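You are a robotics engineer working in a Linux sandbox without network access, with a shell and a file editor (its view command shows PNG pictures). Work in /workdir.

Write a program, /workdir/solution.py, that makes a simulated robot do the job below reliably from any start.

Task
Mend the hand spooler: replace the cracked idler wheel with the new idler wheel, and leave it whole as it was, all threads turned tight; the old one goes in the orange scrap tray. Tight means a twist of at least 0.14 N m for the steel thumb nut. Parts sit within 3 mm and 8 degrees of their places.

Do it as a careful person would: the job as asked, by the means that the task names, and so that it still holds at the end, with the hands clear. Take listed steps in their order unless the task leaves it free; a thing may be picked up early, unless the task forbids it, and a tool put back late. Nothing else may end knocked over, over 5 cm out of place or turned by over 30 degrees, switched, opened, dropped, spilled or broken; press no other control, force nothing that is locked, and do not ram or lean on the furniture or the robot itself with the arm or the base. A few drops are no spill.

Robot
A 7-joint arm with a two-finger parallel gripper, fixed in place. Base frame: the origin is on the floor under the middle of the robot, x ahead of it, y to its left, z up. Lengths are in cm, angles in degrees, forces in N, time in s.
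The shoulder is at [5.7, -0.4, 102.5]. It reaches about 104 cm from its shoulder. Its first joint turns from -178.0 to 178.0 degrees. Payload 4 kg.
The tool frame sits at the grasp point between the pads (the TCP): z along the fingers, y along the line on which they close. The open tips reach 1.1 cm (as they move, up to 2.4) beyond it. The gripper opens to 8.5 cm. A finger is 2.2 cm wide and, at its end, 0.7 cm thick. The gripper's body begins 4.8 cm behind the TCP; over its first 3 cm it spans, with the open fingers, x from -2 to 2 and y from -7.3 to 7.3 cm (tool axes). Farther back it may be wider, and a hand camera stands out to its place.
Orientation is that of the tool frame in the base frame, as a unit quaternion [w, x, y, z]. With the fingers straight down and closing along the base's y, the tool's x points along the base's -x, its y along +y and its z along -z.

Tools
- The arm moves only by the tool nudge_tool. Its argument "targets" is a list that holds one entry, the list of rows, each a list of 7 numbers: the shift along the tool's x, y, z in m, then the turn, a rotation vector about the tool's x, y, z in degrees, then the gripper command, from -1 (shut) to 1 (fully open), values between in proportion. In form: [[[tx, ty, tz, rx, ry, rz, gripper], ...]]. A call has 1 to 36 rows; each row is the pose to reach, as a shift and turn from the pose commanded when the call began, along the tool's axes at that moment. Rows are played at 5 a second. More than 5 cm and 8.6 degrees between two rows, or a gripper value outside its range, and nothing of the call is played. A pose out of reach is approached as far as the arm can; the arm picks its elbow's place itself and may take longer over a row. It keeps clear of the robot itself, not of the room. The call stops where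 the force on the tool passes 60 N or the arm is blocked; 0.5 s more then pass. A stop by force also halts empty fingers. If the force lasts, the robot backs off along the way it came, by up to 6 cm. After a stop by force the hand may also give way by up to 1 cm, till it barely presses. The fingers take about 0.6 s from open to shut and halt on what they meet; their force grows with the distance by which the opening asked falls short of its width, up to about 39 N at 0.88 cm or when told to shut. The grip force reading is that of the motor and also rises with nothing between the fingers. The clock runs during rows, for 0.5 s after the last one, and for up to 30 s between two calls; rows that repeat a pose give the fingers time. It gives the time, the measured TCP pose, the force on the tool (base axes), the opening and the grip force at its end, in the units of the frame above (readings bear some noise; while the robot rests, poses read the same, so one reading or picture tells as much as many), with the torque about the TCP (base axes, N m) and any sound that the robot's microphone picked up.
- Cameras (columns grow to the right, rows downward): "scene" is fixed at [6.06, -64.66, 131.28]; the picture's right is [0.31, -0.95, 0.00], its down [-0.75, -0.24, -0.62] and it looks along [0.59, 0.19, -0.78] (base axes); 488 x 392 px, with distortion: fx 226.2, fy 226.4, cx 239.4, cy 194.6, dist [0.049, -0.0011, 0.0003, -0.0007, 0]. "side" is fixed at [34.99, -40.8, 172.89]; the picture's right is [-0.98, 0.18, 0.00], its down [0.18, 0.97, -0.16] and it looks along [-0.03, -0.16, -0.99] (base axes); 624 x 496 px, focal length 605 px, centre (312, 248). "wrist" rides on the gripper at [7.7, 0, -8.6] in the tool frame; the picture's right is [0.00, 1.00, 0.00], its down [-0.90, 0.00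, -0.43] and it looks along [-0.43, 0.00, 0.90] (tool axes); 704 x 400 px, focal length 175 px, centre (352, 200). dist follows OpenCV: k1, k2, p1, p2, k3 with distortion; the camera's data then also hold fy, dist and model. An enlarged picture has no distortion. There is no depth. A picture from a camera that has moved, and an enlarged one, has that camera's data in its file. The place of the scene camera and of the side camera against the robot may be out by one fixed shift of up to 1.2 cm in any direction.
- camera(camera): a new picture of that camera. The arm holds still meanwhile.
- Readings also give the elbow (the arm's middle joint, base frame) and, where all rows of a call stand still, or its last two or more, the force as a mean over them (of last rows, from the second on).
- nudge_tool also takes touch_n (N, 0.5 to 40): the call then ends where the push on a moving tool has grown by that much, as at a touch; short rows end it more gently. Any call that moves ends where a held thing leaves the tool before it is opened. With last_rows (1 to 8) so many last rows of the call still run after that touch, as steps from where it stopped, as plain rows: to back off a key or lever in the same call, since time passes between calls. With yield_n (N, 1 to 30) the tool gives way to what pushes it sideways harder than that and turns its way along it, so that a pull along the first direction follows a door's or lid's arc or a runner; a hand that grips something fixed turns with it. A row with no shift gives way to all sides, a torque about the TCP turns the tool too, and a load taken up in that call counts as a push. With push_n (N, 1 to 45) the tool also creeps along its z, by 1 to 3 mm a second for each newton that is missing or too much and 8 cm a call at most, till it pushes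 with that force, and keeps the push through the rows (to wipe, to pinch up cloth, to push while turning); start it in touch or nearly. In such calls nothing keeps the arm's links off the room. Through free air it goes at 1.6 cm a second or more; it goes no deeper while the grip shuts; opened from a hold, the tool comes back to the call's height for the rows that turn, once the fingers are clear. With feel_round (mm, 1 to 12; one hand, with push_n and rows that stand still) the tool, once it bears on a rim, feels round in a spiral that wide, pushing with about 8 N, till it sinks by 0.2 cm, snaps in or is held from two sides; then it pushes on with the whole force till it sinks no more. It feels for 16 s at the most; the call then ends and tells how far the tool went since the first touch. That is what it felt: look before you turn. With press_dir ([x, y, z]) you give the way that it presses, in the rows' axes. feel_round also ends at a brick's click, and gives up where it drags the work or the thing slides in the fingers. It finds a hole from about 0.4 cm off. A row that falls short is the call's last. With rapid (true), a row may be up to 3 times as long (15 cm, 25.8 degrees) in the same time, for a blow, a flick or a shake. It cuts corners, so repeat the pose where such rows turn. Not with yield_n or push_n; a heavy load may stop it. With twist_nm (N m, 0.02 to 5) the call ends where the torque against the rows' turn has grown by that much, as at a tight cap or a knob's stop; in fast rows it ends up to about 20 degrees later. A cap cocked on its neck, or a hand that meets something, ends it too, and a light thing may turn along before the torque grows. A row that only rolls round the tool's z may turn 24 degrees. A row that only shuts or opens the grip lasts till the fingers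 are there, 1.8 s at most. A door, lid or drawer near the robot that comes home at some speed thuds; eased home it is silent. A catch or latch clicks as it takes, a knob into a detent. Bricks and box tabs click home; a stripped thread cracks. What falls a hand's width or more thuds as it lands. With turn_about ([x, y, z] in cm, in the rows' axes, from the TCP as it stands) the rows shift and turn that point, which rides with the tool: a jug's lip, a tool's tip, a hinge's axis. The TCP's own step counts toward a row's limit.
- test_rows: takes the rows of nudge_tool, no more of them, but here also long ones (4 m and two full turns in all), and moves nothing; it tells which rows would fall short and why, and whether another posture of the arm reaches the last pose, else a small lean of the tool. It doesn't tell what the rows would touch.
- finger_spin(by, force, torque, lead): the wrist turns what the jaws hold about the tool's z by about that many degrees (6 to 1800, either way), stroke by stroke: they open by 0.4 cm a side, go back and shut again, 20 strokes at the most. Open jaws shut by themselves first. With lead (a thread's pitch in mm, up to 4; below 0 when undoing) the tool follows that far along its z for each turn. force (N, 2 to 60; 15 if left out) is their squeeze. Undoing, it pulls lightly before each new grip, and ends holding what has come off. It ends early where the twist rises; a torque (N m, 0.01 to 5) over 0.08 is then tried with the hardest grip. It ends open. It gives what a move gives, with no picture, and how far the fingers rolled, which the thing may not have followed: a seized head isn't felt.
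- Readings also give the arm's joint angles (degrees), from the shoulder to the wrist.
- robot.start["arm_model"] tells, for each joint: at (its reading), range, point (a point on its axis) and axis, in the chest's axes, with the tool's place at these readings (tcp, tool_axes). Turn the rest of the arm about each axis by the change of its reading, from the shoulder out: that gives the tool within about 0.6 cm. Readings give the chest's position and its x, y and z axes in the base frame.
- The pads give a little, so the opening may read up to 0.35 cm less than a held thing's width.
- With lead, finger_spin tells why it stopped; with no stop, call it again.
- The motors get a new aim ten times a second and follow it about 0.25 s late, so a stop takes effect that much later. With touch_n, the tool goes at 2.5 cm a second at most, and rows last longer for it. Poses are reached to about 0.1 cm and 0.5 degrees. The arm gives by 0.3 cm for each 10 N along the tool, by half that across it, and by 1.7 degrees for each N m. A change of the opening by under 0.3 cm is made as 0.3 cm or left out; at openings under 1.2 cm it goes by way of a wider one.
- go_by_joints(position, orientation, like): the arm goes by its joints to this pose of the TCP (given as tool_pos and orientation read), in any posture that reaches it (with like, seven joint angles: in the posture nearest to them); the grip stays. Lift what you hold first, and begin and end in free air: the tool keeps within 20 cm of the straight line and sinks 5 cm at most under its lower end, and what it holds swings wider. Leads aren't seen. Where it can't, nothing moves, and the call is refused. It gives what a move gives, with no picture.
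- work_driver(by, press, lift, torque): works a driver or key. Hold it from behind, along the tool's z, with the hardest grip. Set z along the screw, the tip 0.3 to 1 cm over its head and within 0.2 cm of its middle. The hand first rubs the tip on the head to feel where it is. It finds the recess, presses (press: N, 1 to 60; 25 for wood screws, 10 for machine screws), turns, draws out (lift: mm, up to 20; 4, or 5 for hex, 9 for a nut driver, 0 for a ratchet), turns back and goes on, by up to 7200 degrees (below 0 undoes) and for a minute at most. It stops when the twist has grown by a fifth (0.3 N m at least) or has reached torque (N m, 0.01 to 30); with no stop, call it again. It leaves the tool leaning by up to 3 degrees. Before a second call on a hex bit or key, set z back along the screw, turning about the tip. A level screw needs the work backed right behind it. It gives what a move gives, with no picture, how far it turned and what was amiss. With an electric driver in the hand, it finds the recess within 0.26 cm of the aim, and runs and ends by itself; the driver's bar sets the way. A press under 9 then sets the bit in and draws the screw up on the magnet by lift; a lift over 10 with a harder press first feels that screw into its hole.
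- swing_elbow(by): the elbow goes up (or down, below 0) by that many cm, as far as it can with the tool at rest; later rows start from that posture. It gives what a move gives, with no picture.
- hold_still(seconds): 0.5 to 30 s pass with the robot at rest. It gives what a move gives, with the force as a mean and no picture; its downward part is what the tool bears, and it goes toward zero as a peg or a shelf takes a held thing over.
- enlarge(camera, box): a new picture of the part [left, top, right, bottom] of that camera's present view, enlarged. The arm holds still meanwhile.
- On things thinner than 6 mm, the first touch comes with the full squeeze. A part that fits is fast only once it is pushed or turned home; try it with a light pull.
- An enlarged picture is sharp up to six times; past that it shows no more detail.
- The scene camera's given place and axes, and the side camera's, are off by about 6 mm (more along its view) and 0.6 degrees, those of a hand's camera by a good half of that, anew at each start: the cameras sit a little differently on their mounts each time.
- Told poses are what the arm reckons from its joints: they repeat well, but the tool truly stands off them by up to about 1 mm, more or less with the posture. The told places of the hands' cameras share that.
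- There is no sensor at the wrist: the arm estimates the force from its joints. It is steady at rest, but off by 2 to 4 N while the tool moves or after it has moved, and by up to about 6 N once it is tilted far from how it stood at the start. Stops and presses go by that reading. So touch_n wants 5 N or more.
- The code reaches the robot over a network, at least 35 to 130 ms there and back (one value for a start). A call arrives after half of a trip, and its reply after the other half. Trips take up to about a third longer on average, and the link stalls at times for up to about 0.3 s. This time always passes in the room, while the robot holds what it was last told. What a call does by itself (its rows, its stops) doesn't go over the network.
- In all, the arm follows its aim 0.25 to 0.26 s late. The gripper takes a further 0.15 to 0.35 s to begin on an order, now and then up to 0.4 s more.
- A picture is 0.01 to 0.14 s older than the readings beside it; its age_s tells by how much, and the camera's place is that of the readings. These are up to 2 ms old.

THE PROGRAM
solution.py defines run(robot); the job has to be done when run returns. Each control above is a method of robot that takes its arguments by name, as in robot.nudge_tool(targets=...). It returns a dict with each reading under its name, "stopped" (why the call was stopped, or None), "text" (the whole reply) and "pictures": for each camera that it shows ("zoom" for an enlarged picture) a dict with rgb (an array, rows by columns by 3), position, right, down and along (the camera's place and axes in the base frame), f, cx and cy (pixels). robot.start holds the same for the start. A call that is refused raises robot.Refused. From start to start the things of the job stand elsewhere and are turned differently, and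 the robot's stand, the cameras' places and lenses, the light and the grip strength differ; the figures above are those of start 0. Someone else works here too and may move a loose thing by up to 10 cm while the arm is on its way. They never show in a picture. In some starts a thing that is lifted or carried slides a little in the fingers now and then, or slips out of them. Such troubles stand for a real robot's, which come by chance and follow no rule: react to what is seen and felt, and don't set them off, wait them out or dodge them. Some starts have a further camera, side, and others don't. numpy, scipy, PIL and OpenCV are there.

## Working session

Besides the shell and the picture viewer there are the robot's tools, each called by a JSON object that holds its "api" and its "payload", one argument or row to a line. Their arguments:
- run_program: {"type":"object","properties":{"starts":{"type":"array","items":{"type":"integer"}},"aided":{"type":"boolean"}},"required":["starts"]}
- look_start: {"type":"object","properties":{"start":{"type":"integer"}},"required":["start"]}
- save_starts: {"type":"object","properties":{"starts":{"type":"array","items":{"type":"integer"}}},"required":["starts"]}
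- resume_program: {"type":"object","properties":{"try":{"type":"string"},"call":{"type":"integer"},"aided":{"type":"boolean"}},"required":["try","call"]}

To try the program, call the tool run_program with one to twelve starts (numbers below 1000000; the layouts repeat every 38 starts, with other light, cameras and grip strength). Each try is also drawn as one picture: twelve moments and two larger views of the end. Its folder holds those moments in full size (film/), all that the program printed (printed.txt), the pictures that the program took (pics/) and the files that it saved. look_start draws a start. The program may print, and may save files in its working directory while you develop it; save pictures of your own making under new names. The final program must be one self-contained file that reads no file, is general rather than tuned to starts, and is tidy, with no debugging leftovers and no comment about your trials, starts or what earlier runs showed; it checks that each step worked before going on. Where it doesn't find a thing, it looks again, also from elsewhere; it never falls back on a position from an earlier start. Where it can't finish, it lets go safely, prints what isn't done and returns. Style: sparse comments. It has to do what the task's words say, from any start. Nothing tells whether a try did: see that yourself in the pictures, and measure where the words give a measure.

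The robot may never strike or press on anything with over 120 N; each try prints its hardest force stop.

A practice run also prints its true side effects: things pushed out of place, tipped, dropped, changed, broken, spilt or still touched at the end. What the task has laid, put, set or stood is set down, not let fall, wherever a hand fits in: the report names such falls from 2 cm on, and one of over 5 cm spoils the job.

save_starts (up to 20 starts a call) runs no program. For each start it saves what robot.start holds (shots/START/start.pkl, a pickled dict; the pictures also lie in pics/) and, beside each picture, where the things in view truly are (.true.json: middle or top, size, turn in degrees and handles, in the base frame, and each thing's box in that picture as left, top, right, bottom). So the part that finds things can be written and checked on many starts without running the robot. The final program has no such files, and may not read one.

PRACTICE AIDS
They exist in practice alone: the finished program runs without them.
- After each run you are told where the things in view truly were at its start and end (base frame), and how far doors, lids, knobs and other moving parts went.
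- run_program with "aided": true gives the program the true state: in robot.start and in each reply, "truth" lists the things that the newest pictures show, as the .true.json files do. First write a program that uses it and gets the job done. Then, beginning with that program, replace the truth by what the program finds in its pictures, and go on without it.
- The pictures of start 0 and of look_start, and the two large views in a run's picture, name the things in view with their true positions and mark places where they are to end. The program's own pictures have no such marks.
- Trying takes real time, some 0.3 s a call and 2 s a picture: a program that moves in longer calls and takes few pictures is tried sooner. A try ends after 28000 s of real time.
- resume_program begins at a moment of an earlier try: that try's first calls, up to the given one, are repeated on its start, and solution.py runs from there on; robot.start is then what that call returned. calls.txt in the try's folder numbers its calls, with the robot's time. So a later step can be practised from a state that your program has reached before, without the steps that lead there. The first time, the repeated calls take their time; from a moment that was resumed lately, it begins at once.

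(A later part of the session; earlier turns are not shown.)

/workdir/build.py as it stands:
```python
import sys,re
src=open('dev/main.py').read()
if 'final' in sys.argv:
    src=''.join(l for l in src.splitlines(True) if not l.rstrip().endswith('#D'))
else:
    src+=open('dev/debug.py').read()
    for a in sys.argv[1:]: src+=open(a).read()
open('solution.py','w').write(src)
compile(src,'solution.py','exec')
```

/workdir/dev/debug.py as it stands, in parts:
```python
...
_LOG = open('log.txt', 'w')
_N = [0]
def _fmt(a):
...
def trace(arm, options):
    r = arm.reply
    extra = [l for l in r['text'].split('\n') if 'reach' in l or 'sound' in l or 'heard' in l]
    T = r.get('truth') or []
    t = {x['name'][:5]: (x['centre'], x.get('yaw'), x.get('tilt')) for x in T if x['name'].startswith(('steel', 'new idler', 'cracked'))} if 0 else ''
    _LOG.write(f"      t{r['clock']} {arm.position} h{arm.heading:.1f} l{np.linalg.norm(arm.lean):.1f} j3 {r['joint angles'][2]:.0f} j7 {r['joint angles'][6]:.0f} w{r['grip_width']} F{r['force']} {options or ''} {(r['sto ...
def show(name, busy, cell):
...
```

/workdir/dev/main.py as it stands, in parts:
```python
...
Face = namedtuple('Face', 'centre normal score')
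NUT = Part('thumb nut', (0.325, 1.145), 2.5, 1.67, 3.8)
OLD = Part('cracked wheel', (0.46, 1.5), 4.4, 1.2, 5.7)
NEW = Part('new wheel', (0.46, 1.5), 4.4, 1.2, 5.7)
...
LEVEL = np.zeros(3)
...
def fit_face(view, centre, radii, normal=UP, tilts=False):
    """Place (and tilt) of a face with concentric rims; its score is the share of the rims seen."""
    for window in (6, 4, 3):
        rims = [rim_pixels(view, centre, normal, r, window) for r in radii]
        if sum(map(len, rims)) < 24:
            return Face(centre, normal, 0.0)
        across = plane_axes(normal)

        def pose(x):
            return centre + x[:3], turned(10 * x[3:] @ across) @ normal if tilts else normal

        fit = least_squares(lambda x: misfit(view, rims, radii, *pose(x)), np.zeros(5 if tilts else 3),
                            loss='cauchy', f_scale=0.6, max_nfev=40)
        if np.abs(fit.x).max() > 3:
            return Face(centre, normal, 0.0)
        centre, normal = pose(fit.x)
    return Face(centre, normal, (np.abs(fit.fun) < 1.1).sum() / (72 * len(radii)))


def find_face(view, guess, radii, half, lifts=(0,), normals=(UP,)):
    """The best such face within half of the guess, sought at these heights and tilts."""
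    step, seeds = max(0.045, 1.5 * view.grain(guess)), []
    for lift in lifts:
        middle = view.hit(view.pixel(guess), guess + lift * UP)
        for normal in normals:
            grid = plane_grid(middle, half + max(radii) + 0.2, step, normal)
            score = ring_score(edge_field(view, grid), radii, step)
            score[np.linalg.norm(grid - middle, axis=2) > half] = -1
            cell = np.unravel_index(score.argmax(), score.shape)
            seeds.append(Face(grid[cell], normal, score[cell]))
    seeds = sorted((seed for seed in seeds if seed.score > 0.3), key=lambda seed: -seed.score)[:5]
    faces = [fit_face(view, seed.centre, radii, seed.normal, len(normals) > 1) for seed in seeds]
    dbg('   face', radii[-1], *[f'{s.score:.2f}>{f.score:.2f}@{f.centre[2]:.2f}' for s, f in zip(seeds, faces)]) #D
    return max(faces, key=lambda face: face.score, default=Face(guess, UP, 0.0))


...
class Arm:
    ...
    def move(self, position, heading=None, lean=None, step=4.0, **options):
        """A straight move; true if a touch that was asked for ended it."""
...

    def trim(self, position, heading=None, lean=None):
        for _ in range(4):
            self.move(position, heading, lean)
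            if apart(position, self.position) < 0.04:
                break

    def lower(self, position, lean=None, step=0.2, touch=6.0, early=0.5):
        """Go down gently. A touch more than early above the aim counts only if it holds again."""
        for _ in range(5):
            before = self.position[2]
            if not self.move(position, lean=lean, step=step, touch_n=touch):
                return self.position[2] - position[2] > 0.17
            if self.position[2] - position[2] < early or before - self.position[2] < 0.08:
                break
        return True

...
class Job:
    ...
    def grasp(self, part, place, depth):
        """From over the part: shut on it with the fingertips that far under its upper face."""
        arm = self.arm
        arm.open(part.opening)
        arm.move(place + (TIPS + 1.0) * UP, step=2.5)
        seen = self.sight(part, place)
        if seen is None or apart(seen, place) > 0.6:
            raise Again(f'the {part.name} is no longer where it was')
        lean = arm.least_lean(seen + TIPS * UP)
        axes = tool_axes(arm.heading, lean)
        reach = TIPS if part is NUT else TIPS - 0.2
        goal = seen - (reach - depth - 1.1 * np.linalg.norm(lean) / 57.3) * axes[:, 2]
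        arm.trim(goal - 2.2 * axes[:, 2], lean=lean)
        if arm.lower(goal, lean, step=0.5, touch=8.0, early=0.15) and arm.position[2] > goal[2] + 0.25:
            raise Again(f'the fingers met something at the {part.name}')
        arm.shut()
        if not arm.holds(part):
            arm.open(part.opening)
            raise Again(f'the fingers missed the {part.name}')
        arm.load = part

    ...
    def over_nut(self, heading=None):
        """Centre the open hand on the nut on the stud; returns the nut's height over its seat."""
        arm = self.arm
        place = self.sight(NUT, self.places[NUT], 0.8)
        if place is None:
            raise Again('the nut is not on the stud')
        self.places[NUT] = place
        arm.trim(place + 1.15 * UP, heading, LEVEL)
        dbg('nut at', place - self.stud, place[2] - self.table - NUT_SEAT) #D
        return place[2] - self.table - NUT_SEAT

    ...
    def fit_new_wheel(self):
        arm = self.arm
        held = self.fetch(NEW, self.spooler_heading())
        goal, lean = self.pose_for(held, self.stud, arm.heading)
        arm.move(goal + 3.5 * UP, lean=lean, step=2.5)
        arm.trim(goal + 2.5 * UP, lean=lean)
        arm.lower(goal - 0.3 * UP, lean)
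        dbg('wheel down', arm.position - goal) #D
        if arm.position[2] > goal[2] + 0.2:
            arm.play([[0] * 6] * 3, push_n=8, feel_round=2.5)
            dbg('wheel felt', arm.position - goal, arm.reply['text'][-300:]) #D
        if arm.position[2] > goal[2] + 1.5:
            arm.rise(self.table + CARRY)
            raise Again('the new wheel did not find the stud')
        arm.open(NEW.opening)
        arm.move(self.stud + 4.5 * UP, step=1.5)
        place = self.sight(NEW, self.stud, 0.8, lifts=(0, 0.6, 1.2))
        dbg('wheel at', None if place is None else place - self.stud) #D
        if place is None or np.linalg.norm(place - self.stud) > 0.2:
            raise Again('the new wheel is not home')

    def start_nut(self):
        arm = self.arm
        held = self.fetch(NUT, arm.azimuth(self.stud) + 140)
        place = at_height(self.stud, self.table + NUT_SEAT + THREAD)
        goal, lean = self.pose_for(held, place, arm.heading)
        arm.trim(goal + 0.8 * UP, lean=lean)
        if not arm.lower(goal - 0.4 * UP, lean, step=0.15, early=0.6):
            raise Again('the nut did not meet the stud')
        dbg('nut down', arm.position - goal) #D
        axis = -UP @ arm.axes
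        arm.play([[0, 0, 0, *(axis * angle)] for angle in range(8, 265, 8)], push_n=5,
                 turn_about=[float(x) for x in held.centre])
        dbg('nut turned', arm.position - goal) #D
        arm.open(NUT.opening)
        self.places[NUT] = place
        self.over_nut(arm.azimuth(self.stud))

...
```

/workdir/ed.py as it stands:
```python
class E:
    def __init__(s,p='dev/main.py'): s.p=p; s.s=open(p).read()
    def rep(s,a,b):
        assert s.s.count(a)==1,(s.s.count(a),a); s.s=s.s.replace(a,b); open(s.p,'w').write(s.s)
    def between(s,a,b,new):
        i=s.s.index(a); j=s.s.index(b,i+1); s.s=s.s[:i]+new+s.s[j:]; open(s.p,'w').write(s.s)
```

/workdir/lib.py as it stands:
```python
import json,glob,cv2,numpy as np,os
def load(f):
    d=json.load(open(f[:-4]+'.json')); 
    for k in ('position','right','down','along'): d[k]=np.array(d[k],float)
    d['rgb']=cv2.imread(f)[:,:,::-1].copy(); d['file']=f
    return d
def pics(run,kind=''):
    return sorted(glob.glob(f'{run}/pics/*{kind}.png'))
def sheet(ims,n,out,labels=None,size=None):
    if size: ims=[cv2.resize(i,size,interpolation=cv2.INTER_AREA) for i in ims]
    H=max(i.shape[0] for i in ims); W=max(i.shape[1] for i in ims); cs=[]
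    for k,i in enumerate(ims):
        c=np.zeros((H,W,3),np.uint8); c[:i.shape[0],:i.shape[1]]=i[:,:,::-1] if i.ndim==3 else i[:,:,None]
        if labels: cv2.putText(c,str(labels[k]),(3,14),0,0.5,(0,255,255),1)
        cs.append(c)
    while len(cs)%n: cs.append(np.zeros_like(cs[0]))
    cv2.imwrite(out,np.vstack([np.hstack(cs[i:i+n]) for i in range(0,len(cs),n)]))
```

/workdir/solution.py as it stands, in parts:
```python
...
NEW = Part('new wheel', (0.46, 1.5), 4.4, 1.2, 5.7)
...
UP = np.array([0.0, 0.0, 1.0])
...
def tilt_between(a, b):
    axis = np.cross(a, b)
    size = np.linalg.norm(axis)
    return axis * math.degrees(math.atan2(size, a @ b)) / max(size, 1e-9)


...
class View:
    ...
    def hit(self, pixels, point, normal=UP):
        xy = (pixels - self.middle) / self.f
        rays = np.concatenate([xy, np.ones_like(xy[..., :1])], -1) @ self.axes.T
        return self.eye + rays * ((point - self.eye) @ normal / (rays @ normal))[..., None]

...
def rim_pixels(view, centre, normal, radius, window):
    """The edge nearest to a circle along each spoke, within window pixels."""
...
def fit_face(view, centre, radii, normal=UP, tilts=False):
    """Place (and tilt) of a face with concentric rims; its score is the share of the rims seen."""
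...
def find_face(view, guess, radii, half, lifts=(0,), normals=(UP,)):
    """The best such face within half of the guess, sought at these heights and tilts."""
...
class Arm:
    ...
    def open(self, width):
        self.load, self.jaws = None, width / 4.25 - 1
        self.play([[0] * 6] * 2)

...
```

```bash
cd /workdir; cut -c1-230 runs/015_start1/log.txt | sed -n '/== fit_new/,$p' | grep -v "   face"; grep -v "^      t" runs/015_start2/log.txt | cut -c1-200| sed -n '/== fit_new/,$p' | grep -v "   face"
```

```text
== fit_new_wheel
      t320.8 [ 12.46 -72.85  86.21] h-89.7 l6.5 j3 16 j7 0 w5.36 F[0.7, -0.6, -1.7]    
sight new wheel <[ 12.27 -72.14  75.09] 0.0d q1.00>
tyre [241.97 179.3   53.08] [63.43 57.63 51.27] 1.28 0.03
heading 50 3.42
      t326.2 [ 12.29 -72.13  85.16] h49.8 l4.5 j3 -3 j7 134 w5.36 F[0.9, -0.9, -0.5]    
      t327.7 [ 12.29 -72.13  85.17] h49.8 l4.5 j3 -3 j7 134 w5.76 F[1.0, -0.9, -0.5]    
      t329.3 [ 12.26 -72.13  78.52] h49.8 l3.1 j3 -3 j7 134 w5.76 F[0.3, -2.2, -2.3]    
sight new wheel <[ 12.23 -72.19  75.07] 0.0d q1.00>
tyre [109.82  76.12  16.15] [32.54 28.6  25.09] 1.53 0.06
      t330.6 [ 12.27 -72.03  78.35] h49.8 l3.1 j3 -3 j7 134 w5.76 F[0.0, -1.6, -2.0]    
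      t331.8 [ 12.16 -72.04  78.29] h49.8 l2.8 j3 -3 j7 134 w5.76 F[-0.1, -1.1, -2.6]    
      t332.9 [ 12.25 -72.05  78.35] h49.8 l3.1 j3 -3 j7 134 w5.76 F[-0.7, -1.5, -2.4]    
      t334.1 [ 12.17 -72.02  78.34] h49.8 l3.1 j3 -3 j7 134 w5.76 F[-0.5, -1.5, -2.0]    
      t335.7 [ 12.24 -72.09  76.08] h49.8 l2.9 j3 -3 j7 134 w5.76 F[-0.9, -1.5, -1.4] {'touch_n': 8.0}   
      t337.2 [ 12.18 -72.11  76.29] h49.8 l2.9 j3 -3 j7 134 w4.39 F[-2.4, 0.5, 1.3]    
      t338.7 [ 12.19 -72.09  83.65] h49.8 l4.2 j3 -4 j7 134 w0.0 F[2.0, -1.4, -2.2]  stopped in row 5: the held thing left the tool; the commande  
AGAIN the new wheel slipped out of the fingers
== fit_new_wheel
      t339.9 [ 12.17 -72.12  85.27] h49.8 l4.3 j3 -4 j7 134 w0.0 F[0.6, -2.7, -2.4]    
      t341.0 [ 12.26 -72.09  86.18] h49.8 l5.0 j3 -4 j7 134 w0.0 F[1.2, -1.3, -2.7]    
sight new wheel <[ 12.56 -72.12  75.11] 0.0d q1.00>
tyre [127.75  89.17  21.98] [49.3  44.45 39.92] 1.43 0.03
heading 70 3.98
      t342.9 [ 12.63 -72.11  85.24] h70.1 l4.7 j3 -6 j7 153 w0.0 F[0.7, -1.6, -0.2]    
      t344.6 [ 12.63 -72.11  85.25] h70.1 l4.7 j3 -6 j7 153 w5.68 F[0.6, -1.6, -0.2]    
      t346.2 [ 12.5  -72.13  78.5 ] h70.1 l3.1 j3 -6 j7 153 w5.68 F[1.5, 0.2, -2.2]    
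sight new wheel <[ 12.52 -72.11  75.07] 0.0d q1.00>
tyre [106.9   74.08  15.48] [28.55 25.39 22.13] 1.53 0.05
      t347.5 [ 12.5  -71.98  78.36] h70.1 l2.5 j3 -6 j7 153 w5.68 F[0.8, -0.7, -2.3]    
      t349.1 [ 12.6  -72.13  76.17] h70.1 l2.5 j3 -6 j7 153 w5.68 F[0.9, -2.3, -2.9] {'touch_n': 8.0}   
      t350.9 [ 12.57 -72.09  76.26] h70.2 l2.5 j3 -6 j7 153 w4.39 F[0.5, -3.6, -0.9]    
      t352.8 [ 12.51 -72.08  85.08] h70.3 l4.4 j3 -6 j7 154 w4.39 F[-0.4, -1.0, -0.8]    
in hand [ 0.09 -0.    1.16] [ 0.69  2.56 -0.  ] 0.66
      t359.0 [ 10.49 -61.85  85.13] h-91.8 l1.3 j3 24 j7 6 w4.39 F[-0.1, -1.1, -2.4]    
      t361.8 [  9.56 -57.93  85.23] h-151.8 l0.3 j3 39 j7 -44 w4.39 F[-0.3, -0.2, -0.6]    
in hand [ 0.02 -0.02  1.19] [ 0.9   2.48 -0.  ] 0.74
      t363.6 [  9.5  -57.99  82.64] h-151.6 l2.5 j3 37 j7 -42 w4.39 F[0.0, -1.9, -1.0]    
      t364.7 [  9.59 -58.04  81.66] h-151.6 l2.5 j3 36 j7 -42 w4.39 F[0.8, -3.1, -2.4]    
      t365.9 [  9.59 -58.05  81.67] h-151.5 l2.5 j3 36 j7 -42 w4.39 F[0.8, -3.1, -2.4]    
      t367.1 [  9.51 -57.94  81.53] h-151.6 l3.1 j3 36 j7 -42 w4.39 F[1.3, -2.6, -2.5]    
      t368.2 [  9.6  -58.04  81.64] h-151.5 l2.5 j3 36 j7 -42 w4.39 F[1.5, -2.3, -2.8]    
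      t372.1 [  9.61 -57.97  79.07] h-151.5 l2.5 j3 36 j7 -41 w4.39 F[-0.7, -2.2, 0.1] {'touch_n': 6.0} stopped in row 15: the force on the tool changed by as much   
wheel down [ 0.05  0.02 -0.05]
      t373.4 [  9.6  -57.97  79.07] h-151.5 l2.5 j3 36 j7 -41 w5.76 F[-0.8, -2.3, -0.3]    
      t375.0 [  9.54 -57.97  82.42] h-152.0 l0.1 j3 38 j7 -43 w5.76 F[1.7, -1.4, -1.6]    
sight new wheel <[  9.61 -57.98  77.86] 0.0d q0.70>
tyre [97.2  69.03 14.71] [47.9  44.27 39.11] 1.48 0.02
wheel at [ 0.01 -0.   -0.07]
== start_nut
      t376.6 [  9.56 -58.    85.23] h-152.0 l0.1 j3 38 j7 -44 w5.76 F[-0.1, -2.5, -0.2]    
      t378.3 [ -5.14 -55.    86.3 ] h-151.9 l0.1 j3 38 j7 -29 w5.76 F[-0.1, -1.3, -2.0]    
sight thumb nut <[ -5.13 -54.98  75.67] 0.0d q1.00>
heading 210 0.94
      t379.7 [ -5.17 -54.99  85.16] h-150.0 l0.1 j3 37 j7 -26 w5.76 F[0.4, -0.9, -1.7]    
      t381.1 [ -5.17 -54.99  85.17] h-150.0 l0.1 j3 37 j7 -26 w3.83 F[0.3, -1.0, -1.7]    
      t382.7 [ -5.19 -55.02  79.1 ] h-150.0 l0.4 j3 35 j7 -25 w3.83 F[0.7, -2.8, -1.4]    
sight thumb nut <[ -5.12 -55.    75.64] 0.0d q0.95>
      t383.9 [ -5.1  -55.03  78.94] h-150.0 l0.2 j3 35 j7 -24 w3.83 F[0.7, -3.1, -1.4]    
      t385.5 [ -5.16 -54.96  76.71] h-150.0 l0.3 j3 34 j7 -23 w3.83 F[1.4, -2.6, -1.4] {'touch_n': 8.0}   
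      t387.1 [ -5.17 -54.96  76.7 ] h-150.0 l0.3 j3 34 j7 -23 w2.52 F[1.4, -2.6, -1.3]    
      t389.0 [ -5.09 -54.95  85.26] h-150.0 l0.3 j3 37 j7 -26 w2.52 F[-0.8, -1.3, -2.5]    
in hand [-0.   -0.01  1.1 ] [-0.35 -0.27  0.  ] 0.78
      t395.1 [  6.7  -57.4   85.22] h12.9 l0.3 j3 -4 j7 100 w2.52 F[1.9, -0.9, -2.7]    
      t397.3 [  9.52 -58.    85.21] h53.3 l0.1 j3 -14 j7 132 w2.52 F[-0.2, -0.9, -2.0]    
in hand [0.05 0.02 1.08] [-0.7 -0.2  0. ] 0.94
      t398.8 [  9.62 -57.95  82.2 ] h53.3 l0.1 j3 -13 j7 132 w2.52 F[1.6, -1.3, -2.4]    
      t400.0 [  9.5  -58.05  82.17] h53.3 l0.1 j3 -13 j7 132 w2.52 F[1.3, -1.5, -2.2]    
      t401.3 [  9.5  -57.96  82.21] h53.3 l0.1 j3 -13 j7 132 w2.52 F[0.8, -1.7, -1.9]    
      t402.5 [  9.6  -58.05  82.16] h53.3 l0.1 j3 -13 j7 132 w2.52 F[0.3, -1.2, -1.6]    
      t404.9 [  9.54 -58.02  81.34] h53.6 l0.3 j3 -13 j7 132 w2.52 F[2.2, -1.4, -0.6] {'touch_n': 6.0} stopped in row 8: the force on the tool changed by as much a  
nut down [-0.   -0.01 -0.04]
      t412.4 [  9.61 -57.99  81.27] h149.7 l0.5 j3 49 j7 -94 w2.52 F[2.4, 0.8, 3.2] {'push_n': 5, 'turn_about': [0.05324642879077723, 0.01926017257639436, 1.0788249610793297]}   
nut turned [ 0.07  0.02 -0.11]
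      t414.2 [  9.61 -57.99  81.28] h149.7 l0.5 j3 49 j7 -94 w3.83 F[2.5, -1.5, -3.2]    
sight thumb nut <[  9.59 -58.02  80.24] 0.0d q0.92>
      t418.9 [  9.56 -58.01  80.94] h-86.6 l0.1 j3 20 j7 13 w3.83 F[2.0, -0.2, -2.1]    
nut at [ 0.   -0.04  2.31] 0.54
== tighten
      t468.7 [  9.57 -58.01  80.81] h93.4 l0.2 j3 54 j7 -148 w3.76 F[1.2, -0.7, -0.4] {'by': 720, 'force': 20, 'torque': 0.2, 'lead': 1}   
sight thumb nut <[  9.57 -58.01  80.04] 0.0d q0.93>
      t470.0 [  9.59 -58.    81.2 ] h93.4 l0.2 j3 54 j7 -148 w3.76 F[1.3, -0.5, -0.6]    
nut at [-0.02 -0.02  2.11] 0.34
      t528.3 [  9.6  -58.02  81.12] h93.4 l0.9 j3 55 j7 -148 w3.76 F[0.8, -1.3, -1.0] {'by': 720, 'force': 20, 'torque': 0.2, 'lead': 1}   
sight thumb nut <[  9.58 -58.01  79.83] 0.0d q0.94>
      t529.6 [  9.57 -58.02  81.01] h93.4 l0.3 j3 54 j7 -148 w3.76 F[1.2, -1.6, -1.6]    
nut at [-0.01 -0.02  1.9 ] 0.13
      t580.8 [  9.59 -57.95  81.06] h-118.3 l0.9 j3 21 j7 -18 w3.8 F[-0.7, -2.0, -2.2] {'by': 720, 'force': 20, 'torque': 0.2, 'lead': 1} the twist at the wrist rose to the torque asked for  
sight thumb nut <[  9.61 -58.01  79.67] 0.0d q0.99>
      t582.1 [  9.64 -57.99  80.78] h-118.3 l0.2 j3 21 j7 -18 w3.8 F[-0.3, -1.6, -1.7]    
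nut at [ 0.02 -0.03  1.74] -0.03
      t583.6 [  9.59 -58.01  80.81] h-118.4 l0.3 j3 21 j7 -18 w2.48 F[-1.8, -0.5, -1.3]    
      t587.0 [  9.59 -58.01  80.76] h-135.8 l0.2 j3 26 j7 -33 w2.48 F[0.0, -1.0, -0.6]    
      t589.1 [  9.62 -58.05  80.82] h-136.3 l0.2 j3 26 j7 -33 w3.83 F[-0.6, -0.6, -1.4]    
twist -17.44 0.09 -0.47
      t590.7 [  9.59 -58.02  80.83] h-136.4 l0.3 j3 26 j7 -33 w2.48 F[-1.3, 0.7, -1.1]    
      t593.2 [  9.62 -58.01  80.76] h-153.8 l0.2 j3 30 j7 -48 w2.48 F[-0.3, -0.7, -0.7]    
      t594.6 [  9.62 -58.01  80.77] h-154.2 l0.2 j3 30 j7 -49 w3.76 F[-0.1, -1.1, -0.7]    
twist -17.34 0.37 -0.47
      t595.6 [  9.62 -58.01  80.76] h-154.2 l0.2 j3 30 j7 -49 w3.76 F[-0.1, -1.0, -0.7]    
      t597.5 [  9.57 -58.03  88.98] h-154.2 l0.2 j3 32 j7 -51 w3.76 F[0.4, -0.5, -1.4]    
== fit_new_wheel
sight new wheel <[ 41.64 -46.91  75.16] 0.0d q1.00>
tyre [99.68 74.7  22.14] [38.27 37.47 38.66] 1.34 -0.02
heading 100 1.64
sight new wheel <[ 41.59 -46.91  75.08] 0.0d q1.00>
tyre [62.08 46.01  9.04] [18.08 16.68 16.19] 1.56 0.08
in hand [-0.02 -0.01  1.18] [ 0.77  1.93 -0.  ] 0.63
in hand [-0.08 -0.01  1.06] [ 0.04  0.15 -0.  ] 0.66
wheel down [ 0.03  0.01 -0.01]
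sight new wheel <[ 48.86 -30.19  77.88] 0.0d q0.81>
tyre [54.8  39.29  6.8 ] [26.47 25.94 25.67] 1.62 0.02
wheel at [ 0.02 -0.02 -0.07]
== start_nut
sight thumb nut <[ 45.87 -18.44  75.62] 0.0d q0.84>
heading 90 0.52
sight thumb nut <[ 45.83 -18.5   75.61] 0.0d q0.95>
in hand [-0.02 -0.02  1.  ] [ 0.12 -0.17  0.  ] 0.89
in hand [-0.02 -0.02  1.02] [ 0.07 -0.08  0.  ] 0.87
nut down [-0.03 -0.03 -0.07]
nut turned [-0.09 -0.09 -0.14]
sight thumb nut <[ 48.85 -30.24  80.19] 0.0d q0.92>
nut at [ 0.   -0.07  2.24] 0.47
== tighten
sight thumb nut <[ 48.81 -30.25  79.98] 0.0d q0.87>
nut at [-0.04 -0.08  2.03] 0.26
sight thumb nut <[ 48.8  -30.24  79.8 ] 0.0d q0.90>
nut at [-0.04 -0.07  1.85] 0.08
sight thumb nut <[ 48.82 -30.2   79.68] 0.0d q0.95>
nut at [-0.02 -0.02  1.73] -0.04
twist -17.56 0.26 -0.57
twist -17.30 0.42 -0.48
```

```bash
cd /workdir; grep -n "enlarge\|nudge" runs/015_start2/calls.txt | head -3; grep -B1 "in hand" runs/015_start[12]/log.txt | cut -c1-220; cat > zs.py <<'EOF'
import sys
from lib import *
run=sys.argv[1]; a,b=int(sys.argv[2]),int(sys.argv[3])
fs=[f for f in pics(run) if a<=int(os.path.basename(f)[:3])<=b]
n=int(sys.argv[4]) if len(sys.argv)>4 else 4
w=1600//n
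sheet([load(f)['rgb'] for f in fs],n,'v/a.png',[os.path.basename(f)[:-4] for f in fs],(w,w*400//704))
EOF
python3 zs.py runs/015_start2 95 165
```

```text
1:1 5.8 s nudge_tool
2:2 7.6 s nudge_tool
4:4 8.0 s enlarge
runs/015_start1/log.txt-   face 1.15 0.75>0.94@77.92 0.73>0.94@77.92 0.73>0.93@77.92 0.73>0.94@77.92 0.72>0.94@77.92
runs/015_start1/log.txt:in hand [0.01 0.02 1.16] [-0.12 -0.35  0.  ] 0.94
--
runs/015_start1/log.txt-   face 1.50 0.98>0.99@78.24 0.95>0.99@78.24 0.93>0.99@78.24 0.92>0.99@78.24 0.83>0.99@78.24
runs/015_start1/log.txt:in hand [ 0.05 -0.03  0.75] [ 0.21  0.1  -0.  ] 0.99
--
runs/015_start1/log.txt-   face 1.50 0.79>0.65@83.92 0.76>0.66@83.92 0.75>0.65@83.92 0.73>0.65@83.92 0.72>0.65@83.92
runs/015_start1/log.txt:in hand [ 0.09 -0.    1.16] [ 0.69  2.56 -0.  ] 0.66
--
runs/015_start1/log.txt-   face 1.50 0.73>0.74@84.04 0.72>0.74@84.04 0.71>0.74@84.04 0.66>0.60@84.02 0.66>0.74@84.04
runs/015_start1/log.txt:in hand [ 0.02 -0.02  1.19] [ 0.9   2.48 -0.  ] 0.74
--
runs/015_start1/log.txt-   face 1.15 0.58>0.74@84.15 0.53>0.78@84.16 0.52>0.76@84.16 0.51>0.74@84.15 0.51>0.68@84.15
runs/015_start1/log.txt:in hand [-0.   -0.01  1.1 ] [-0.35 -0.27  0.  ] 0.78
--
runs/015_start1/log.txt-   face 1.15 0.79>0.94@84.13 0.78>0.94@84.13 0.74>0.94@84.13 0.74>0.94@84.13 0.71>0.94@84.13
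runs/015_start1/log.txt:in hand [0.05 0.02 1.08] [-0.7 -0.2  0. ] 0.94
--
runs/015_start2/log.txt-   face 1.15 0.75>0.81@77.91 0.74>0.81@77.91 0.73>0.81@77.91 0.71>0.81@77.91 0.71>0.81@77.91
runs/015_start2/log.txt:in hand [-0.   -0.01  1.18] [-0.12 -0.36  0.  ] 0.81
--
runs/015_start2/log.txt-   face 1.50 0.91>0.81@78.17 0.90>0.81@78.17 0.81>0.81@78.17 0.81>0.81@78.17 0.75>0.81@78.17
runs/015_start2/log.txt:in hand [ 0.1  -0.01  0.84] [-0.25 -0.35  0.  ] 0.81
--
runs/015_start2/log.txt-   face 1.50 0.80>0.59@84.13 0.79>0.59@84.13 0.73>0.59@84.13 0.73>0.63@84.09 0.68>0.59@84.13
runs/015_start2/log.txt:in hand [-0.02 -0.01  1.18] [ 0.77  1.93 -0.  ] 0.63
--
runs/015_start2/log.txt-   face 1.50 0.91>0.65@84.13 0.90>0.64@84.13 0.90>0.64@84.13 0.84>0.64@84.13 0.78>0.66@84.13
runs/015_start2/log.txt:in hand [-0.08 -0.01  1.06] [ 0.04  0.15 -0.  ] 0.66
--
runs/015_start2/log.txt-   face 1.15 0.69>0.89@84.33 0.63>0.89@84.33 0.61>0.89@84.33 0.61>0.89@84.33 0.60>0.89@84.33
runs/015_start2/log.txt:in hand [-0.02 -0.02  1.  ] [ 0.12 -0.17  0.  ] 0.89
--
runs/015_start2/log.txt-   face 1.15 0.70>0.83@84.20 0.66>0.83@84.20 0.65>0.84@84.20 0.64>0.82@84.20 0.64>0.87@84.20
runs/015_start2/log.txt:in hand [-0.02 -0.02  1.02] [ 0.07 -0.08  0.  ] 0.87
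```

View /workdir/v/a.png

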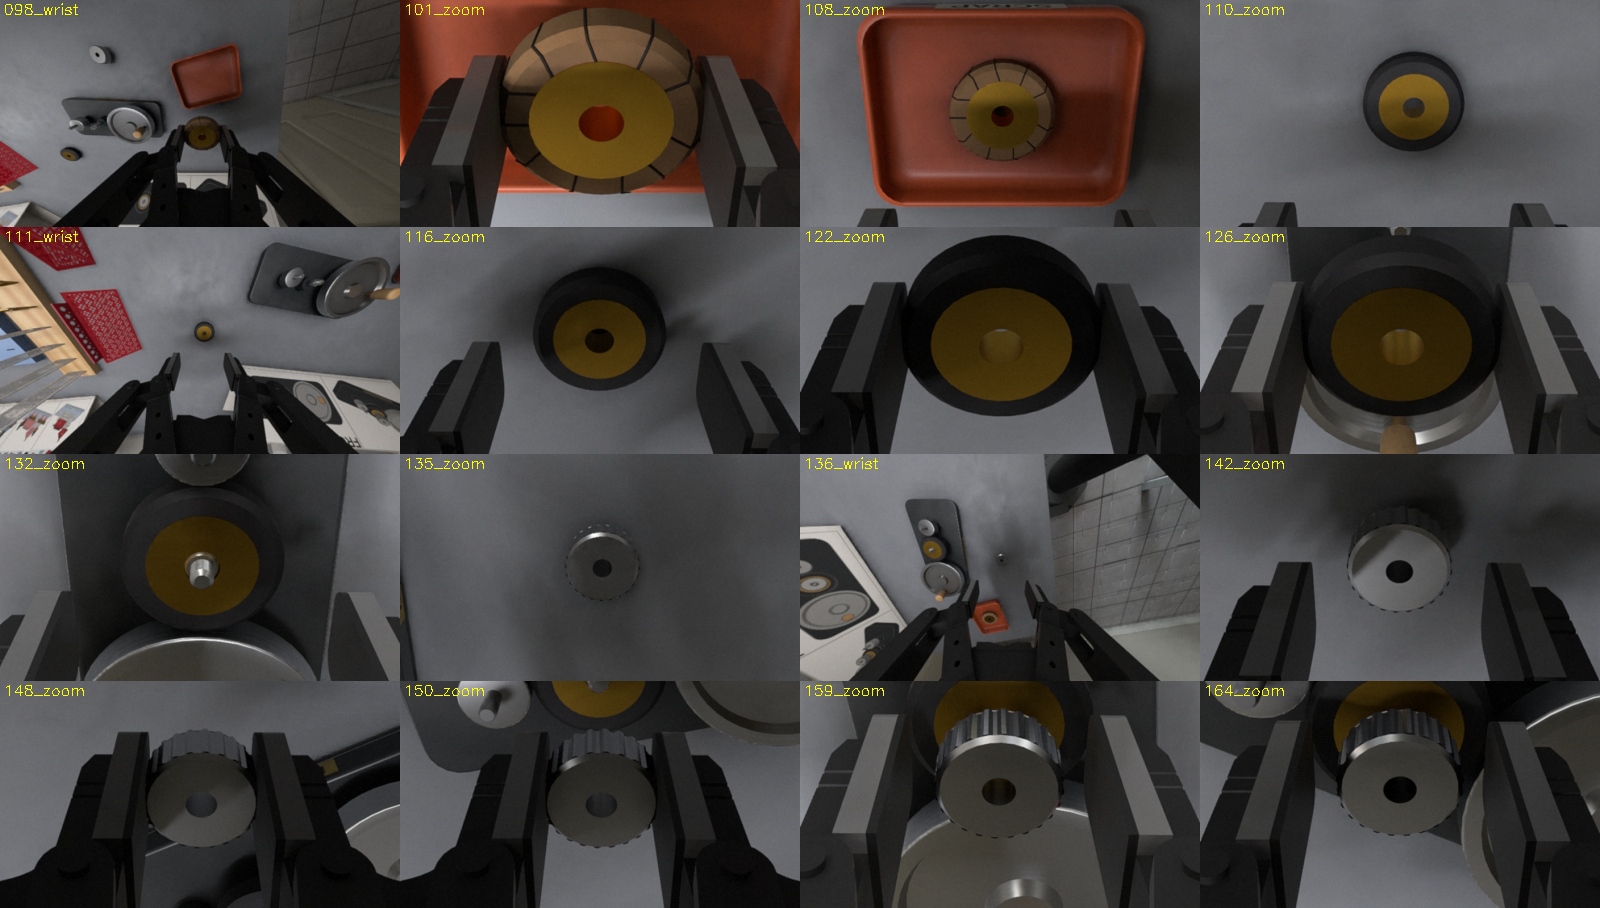

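```bash
cd /workdir; grep mount runs/015_start[12]/log.txt; cat > t2.py <<'EOF'
from solution import *
from lib import *
import re
def mount(run):
    l=[x for x in open(run+'/log.txt') if x.startswith('mount')][-1]
    return np.array([float(x) for x in re.findall(r'-?\d+\.?\d*',l)[:6]])
if __name__=='__main__':
  m=mount('runs/015_start2'); ims=[]
  for n in (122,126):
    v=View(load(f'runs/015_start2/pics/{n}_zoom.png'),m)
    g=v.hit(np.array([352,205.]),84.13*UP)
    f=find_face(v,g,NEW.rims,1.5,(0,),[UP,UP]); print(f.centre,tilt_between(UP,f.normal),f.score)
    f2=fit_face(v,f.centre,(1.5,),f.normal,True); print(f2.centre,tilt_between(UP,f2.normal),f2.score)
    im=np.clip(v.rgb*2,0,255).astype(np.uint8)
    for r in NEW.rims:
        for p in rim_pixels(v,f.centre,f.normal,r,3): cv2.circle(im,tuple(np.rint(p).astype(int).tolist()),1,(255,0,0),-1)
    ims.append(im)
  sheet(ims,2,'v/a.png')
EOF
python3 t2.py
```

```text
runs/015_start1/log.txt:mount [ -0.09   0.44   0.13  -0.39  -0.17  -0.04   9.59 -57.98] 0.59
runs/015_start2/log.txt:mount [ -0.21   0.14   0.72   0.34  -0.25  -0.05  48.84 -30.18] 2.23
[ 41.5  -46.89  84.13] [ 0.36  0.17 -0.  ] 0.5902777777777778
[ 41.5  -46.9   84.12] [ 0.38  0.14 -0.  ] 1.0
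[ 48.91 -30.23  84.13] [-0.13  0.23  0.  ] 0.6527777777777778
[ 48.92 -30.23  84.12] [-0.12  0.23  0.  ] 0.9861111111111112
```

View /workdir/v/a.png

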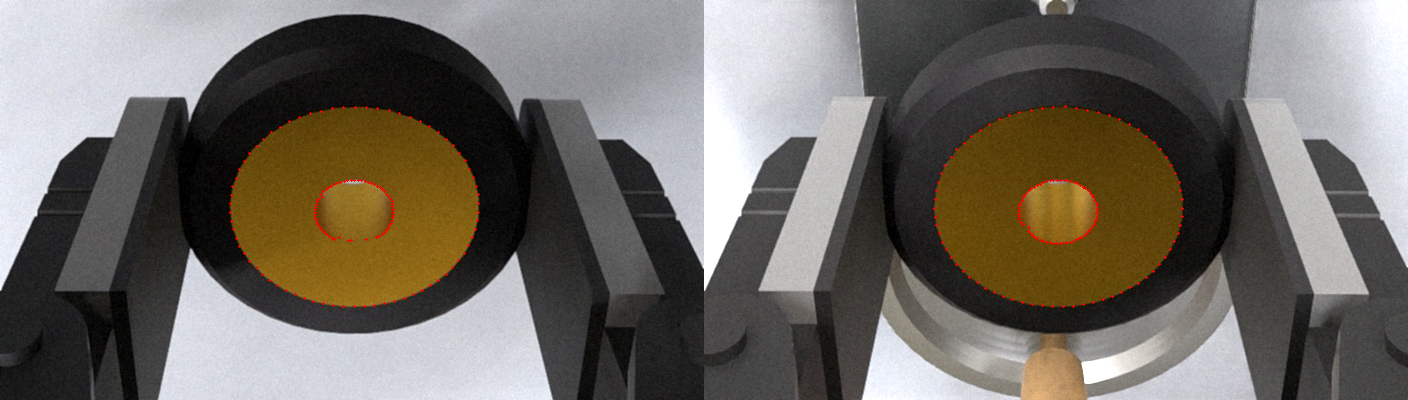

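```bash
cd /workdir; grep -B6 -A4 "0.77  1.93" runs/015_start2/log.txt | cut -c1-150; cat runs/015_start2/pics/122_zoom.json; cat > t3.py <<'EOF'
from t2 import *
for run,ns in (('runs/015_start2',(101,110,116,122,126)),):
  m=mount(run)
  for n in ns:
    v=View(load(f'{run}/pics/{n:03d}_zoom.png'),m)
    z={101:78.17,110:75.16,116:75.1}.get(n,84.13)
    f=find_face(v,v.hit(np.array([352,205.]),z*UP),NEW.rims,1.5,(0,),[UP,UP]); f=fit_face(v,f.centre,(1.5,),f.normal,True)
    p=rim_pixels(v,f.centre,f.normal,0.46,4); d=v.hit(p,f.centre,f.normal)-f.centre
    print(n,f.centre,np.percentile(np.linalg.norm(d,axis=1),[10,50,90])*10,d.mean(0)*10)
EOF
python3 t3.py
```

```text
      t346.4 [ 41.65 -46.94  78.44] h99.8 l0.1 j3 -26 j7 136 w5.77 F[-1.3, -1.2, 1.4]    
      t347.5 [ 41.62 -46.92  78.38] h99.8 l0.4 j3 -26 j7 136 w5.77 F[-0.8, -1.5, 1.1]    
      t349.1 [ 41.52 -46.91  76.14] h99.8 l0.2 j3 -25 j7 135 w5.77 F[-0.5, -1.4, 0.7] {'touch_n': 8.0}   
      t350.9 [ 41.52 -46.89  76.2 ] h100.0 l0.2 j3 -25 j7 135 w4.41 F[0.1, -1.8, 1.0]    
      t352.9 [ 41.51 -46.87  85.27] h100.0 l0.2 j3 -28 j7 137 w4.41 F[-1.0, 0.2, -1.1]    
   face 1.50 0.80>0.59@84.13 0.79>0.59@84.13 0.73>0.59@84.13 0.73>0.63@84.09 0.68>0.59@84.13
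in hand [-0.02 -0.01  1.18] [ 0.77  1.93 -0.  ] 0.63
      t359.1 [ 46.34 -36.08  85.22] h-63.8 l0.2 j3 14 j7 -13 w4.41 F[-1.1, -2.7, -0.4]    
      t362.7 [ 48.84 -30.26  85.19] h-152.5 l0.1 j3 36 j7 -95 w4.41 F[-1.3, -0.9, -1.0]    
   face 1.50 0.91>0.65@84.13 0.90>0.64@84.13 0.90>0.64@84.13 0.84>0.64@84.13 0.78>0.66@84.13
in hand [-0.08 -0.01  1.06] [ 0.04  0.15 -0.  ] 0.66
{"position": [40.22, -39.3, 93.93], "right": [0.9856, 0.169, -0.0019], "down": [0.1535, -0.8904, 0.4285], "along": [0.0707, -0.4227, -0.9036], "f": 944.9, "cx": 333.4, "cy": -9.7, "age_s": 0.031}101 [ 62.71 -13.17  78.15] [4.59 4.7  4.78] [ 0.04 -0.04  0.  ]
110 [ 41.65 -46.92  75.14] [4.63 4.65 4.68] [-0. -0. -0.]
116 [ 41.58 -46.92  75.08] [4.62 4.66 4.68] [0.01 0.01 0.  ]
122 [ 41.5  -46.9   84.12] [4.7  4.77 4.81] [-0.17  0.49  0.  ]
126 [ 48.92 -30.23  84.12] [4.68 4.77 4.81] [-0.04 -0.01  0.  ]
```

```bash
cd /workdir && python3 - <<'EOF'
from ed import E
e=E()
e.s=e.s.replace('(0.46, 1.5)','(0.468, 1.5)')
e.rep('''    return max(faces, key=lambda face: face.score, default=Face(guess, UP, 0.0))
''','''    if not faces:
        return Face(guess, UP, 0.0)
    best = max(faces, key=lambda face: face.score)
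    return fit_face(view, best.centre, radii, best.normal, len(normals) > 1)
''')
e.rep("(np.abs(fit.fun) < 1.1).sum()","np.exp(-(fit.fun / 1.5) ** 2).sum()")
e.between("    def trim(","    def lower(","")
e.rep("arm.trim(goal - 2.2 * axes[:, 2], lean=lean)","arm.move(goal - 1.6 * axes[:, 2], lean=lean)")
e.rep("arm.trim(place + 1.15 * UP, heading, LEVEL)","arm.move(place + 1.15 * UP, heading, LEVEL)")
e.rep("arm.trim(goal + 2.5 * UP, lean=lean)","arm.move(goal + 2.5 * UP, lean=lean)")
e.rep("        arm.trim(goal + 0.8 * UP, lean=lean)\n","        arm.move(goal + 1.6 * UP, lean=lean)\n        arm.move(goal + 0.7 * UP, lean=lean)\n")
d=E('dev/debug.py')
d.between("    t = {x[","    _LOG.write(f\"      t","""    t = ''
    for x in T:
        if x['name'].startswith(('steel', 'new idler', 'cracked', 'orange')) or x['name'] == 'hand spooler':
            k = x['name'][:3]; c = np.array(x['centre']); rel = (c - arm.position) @ arm.axes
            held = arm.load is not None and np.linalg.norm(rel) < 3.5
            key = tuple(np.round(rel if held else c, 1)) + (x.get('tilt'),)
            if k not in _T or np.abs(np.array(key[:3]) - _T[k][:3]).max() > 0.15 or key[3] != _T[k][3]:
                t += f" {k}{'*' if held else ''}{np.array(key[:3])}t{key[3]}"; _T[k] = key
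""")
d.rep("_N = [0]","_N = [0]; _T = {}")
EOF
python3 build.py
```

```text
(no output)
```

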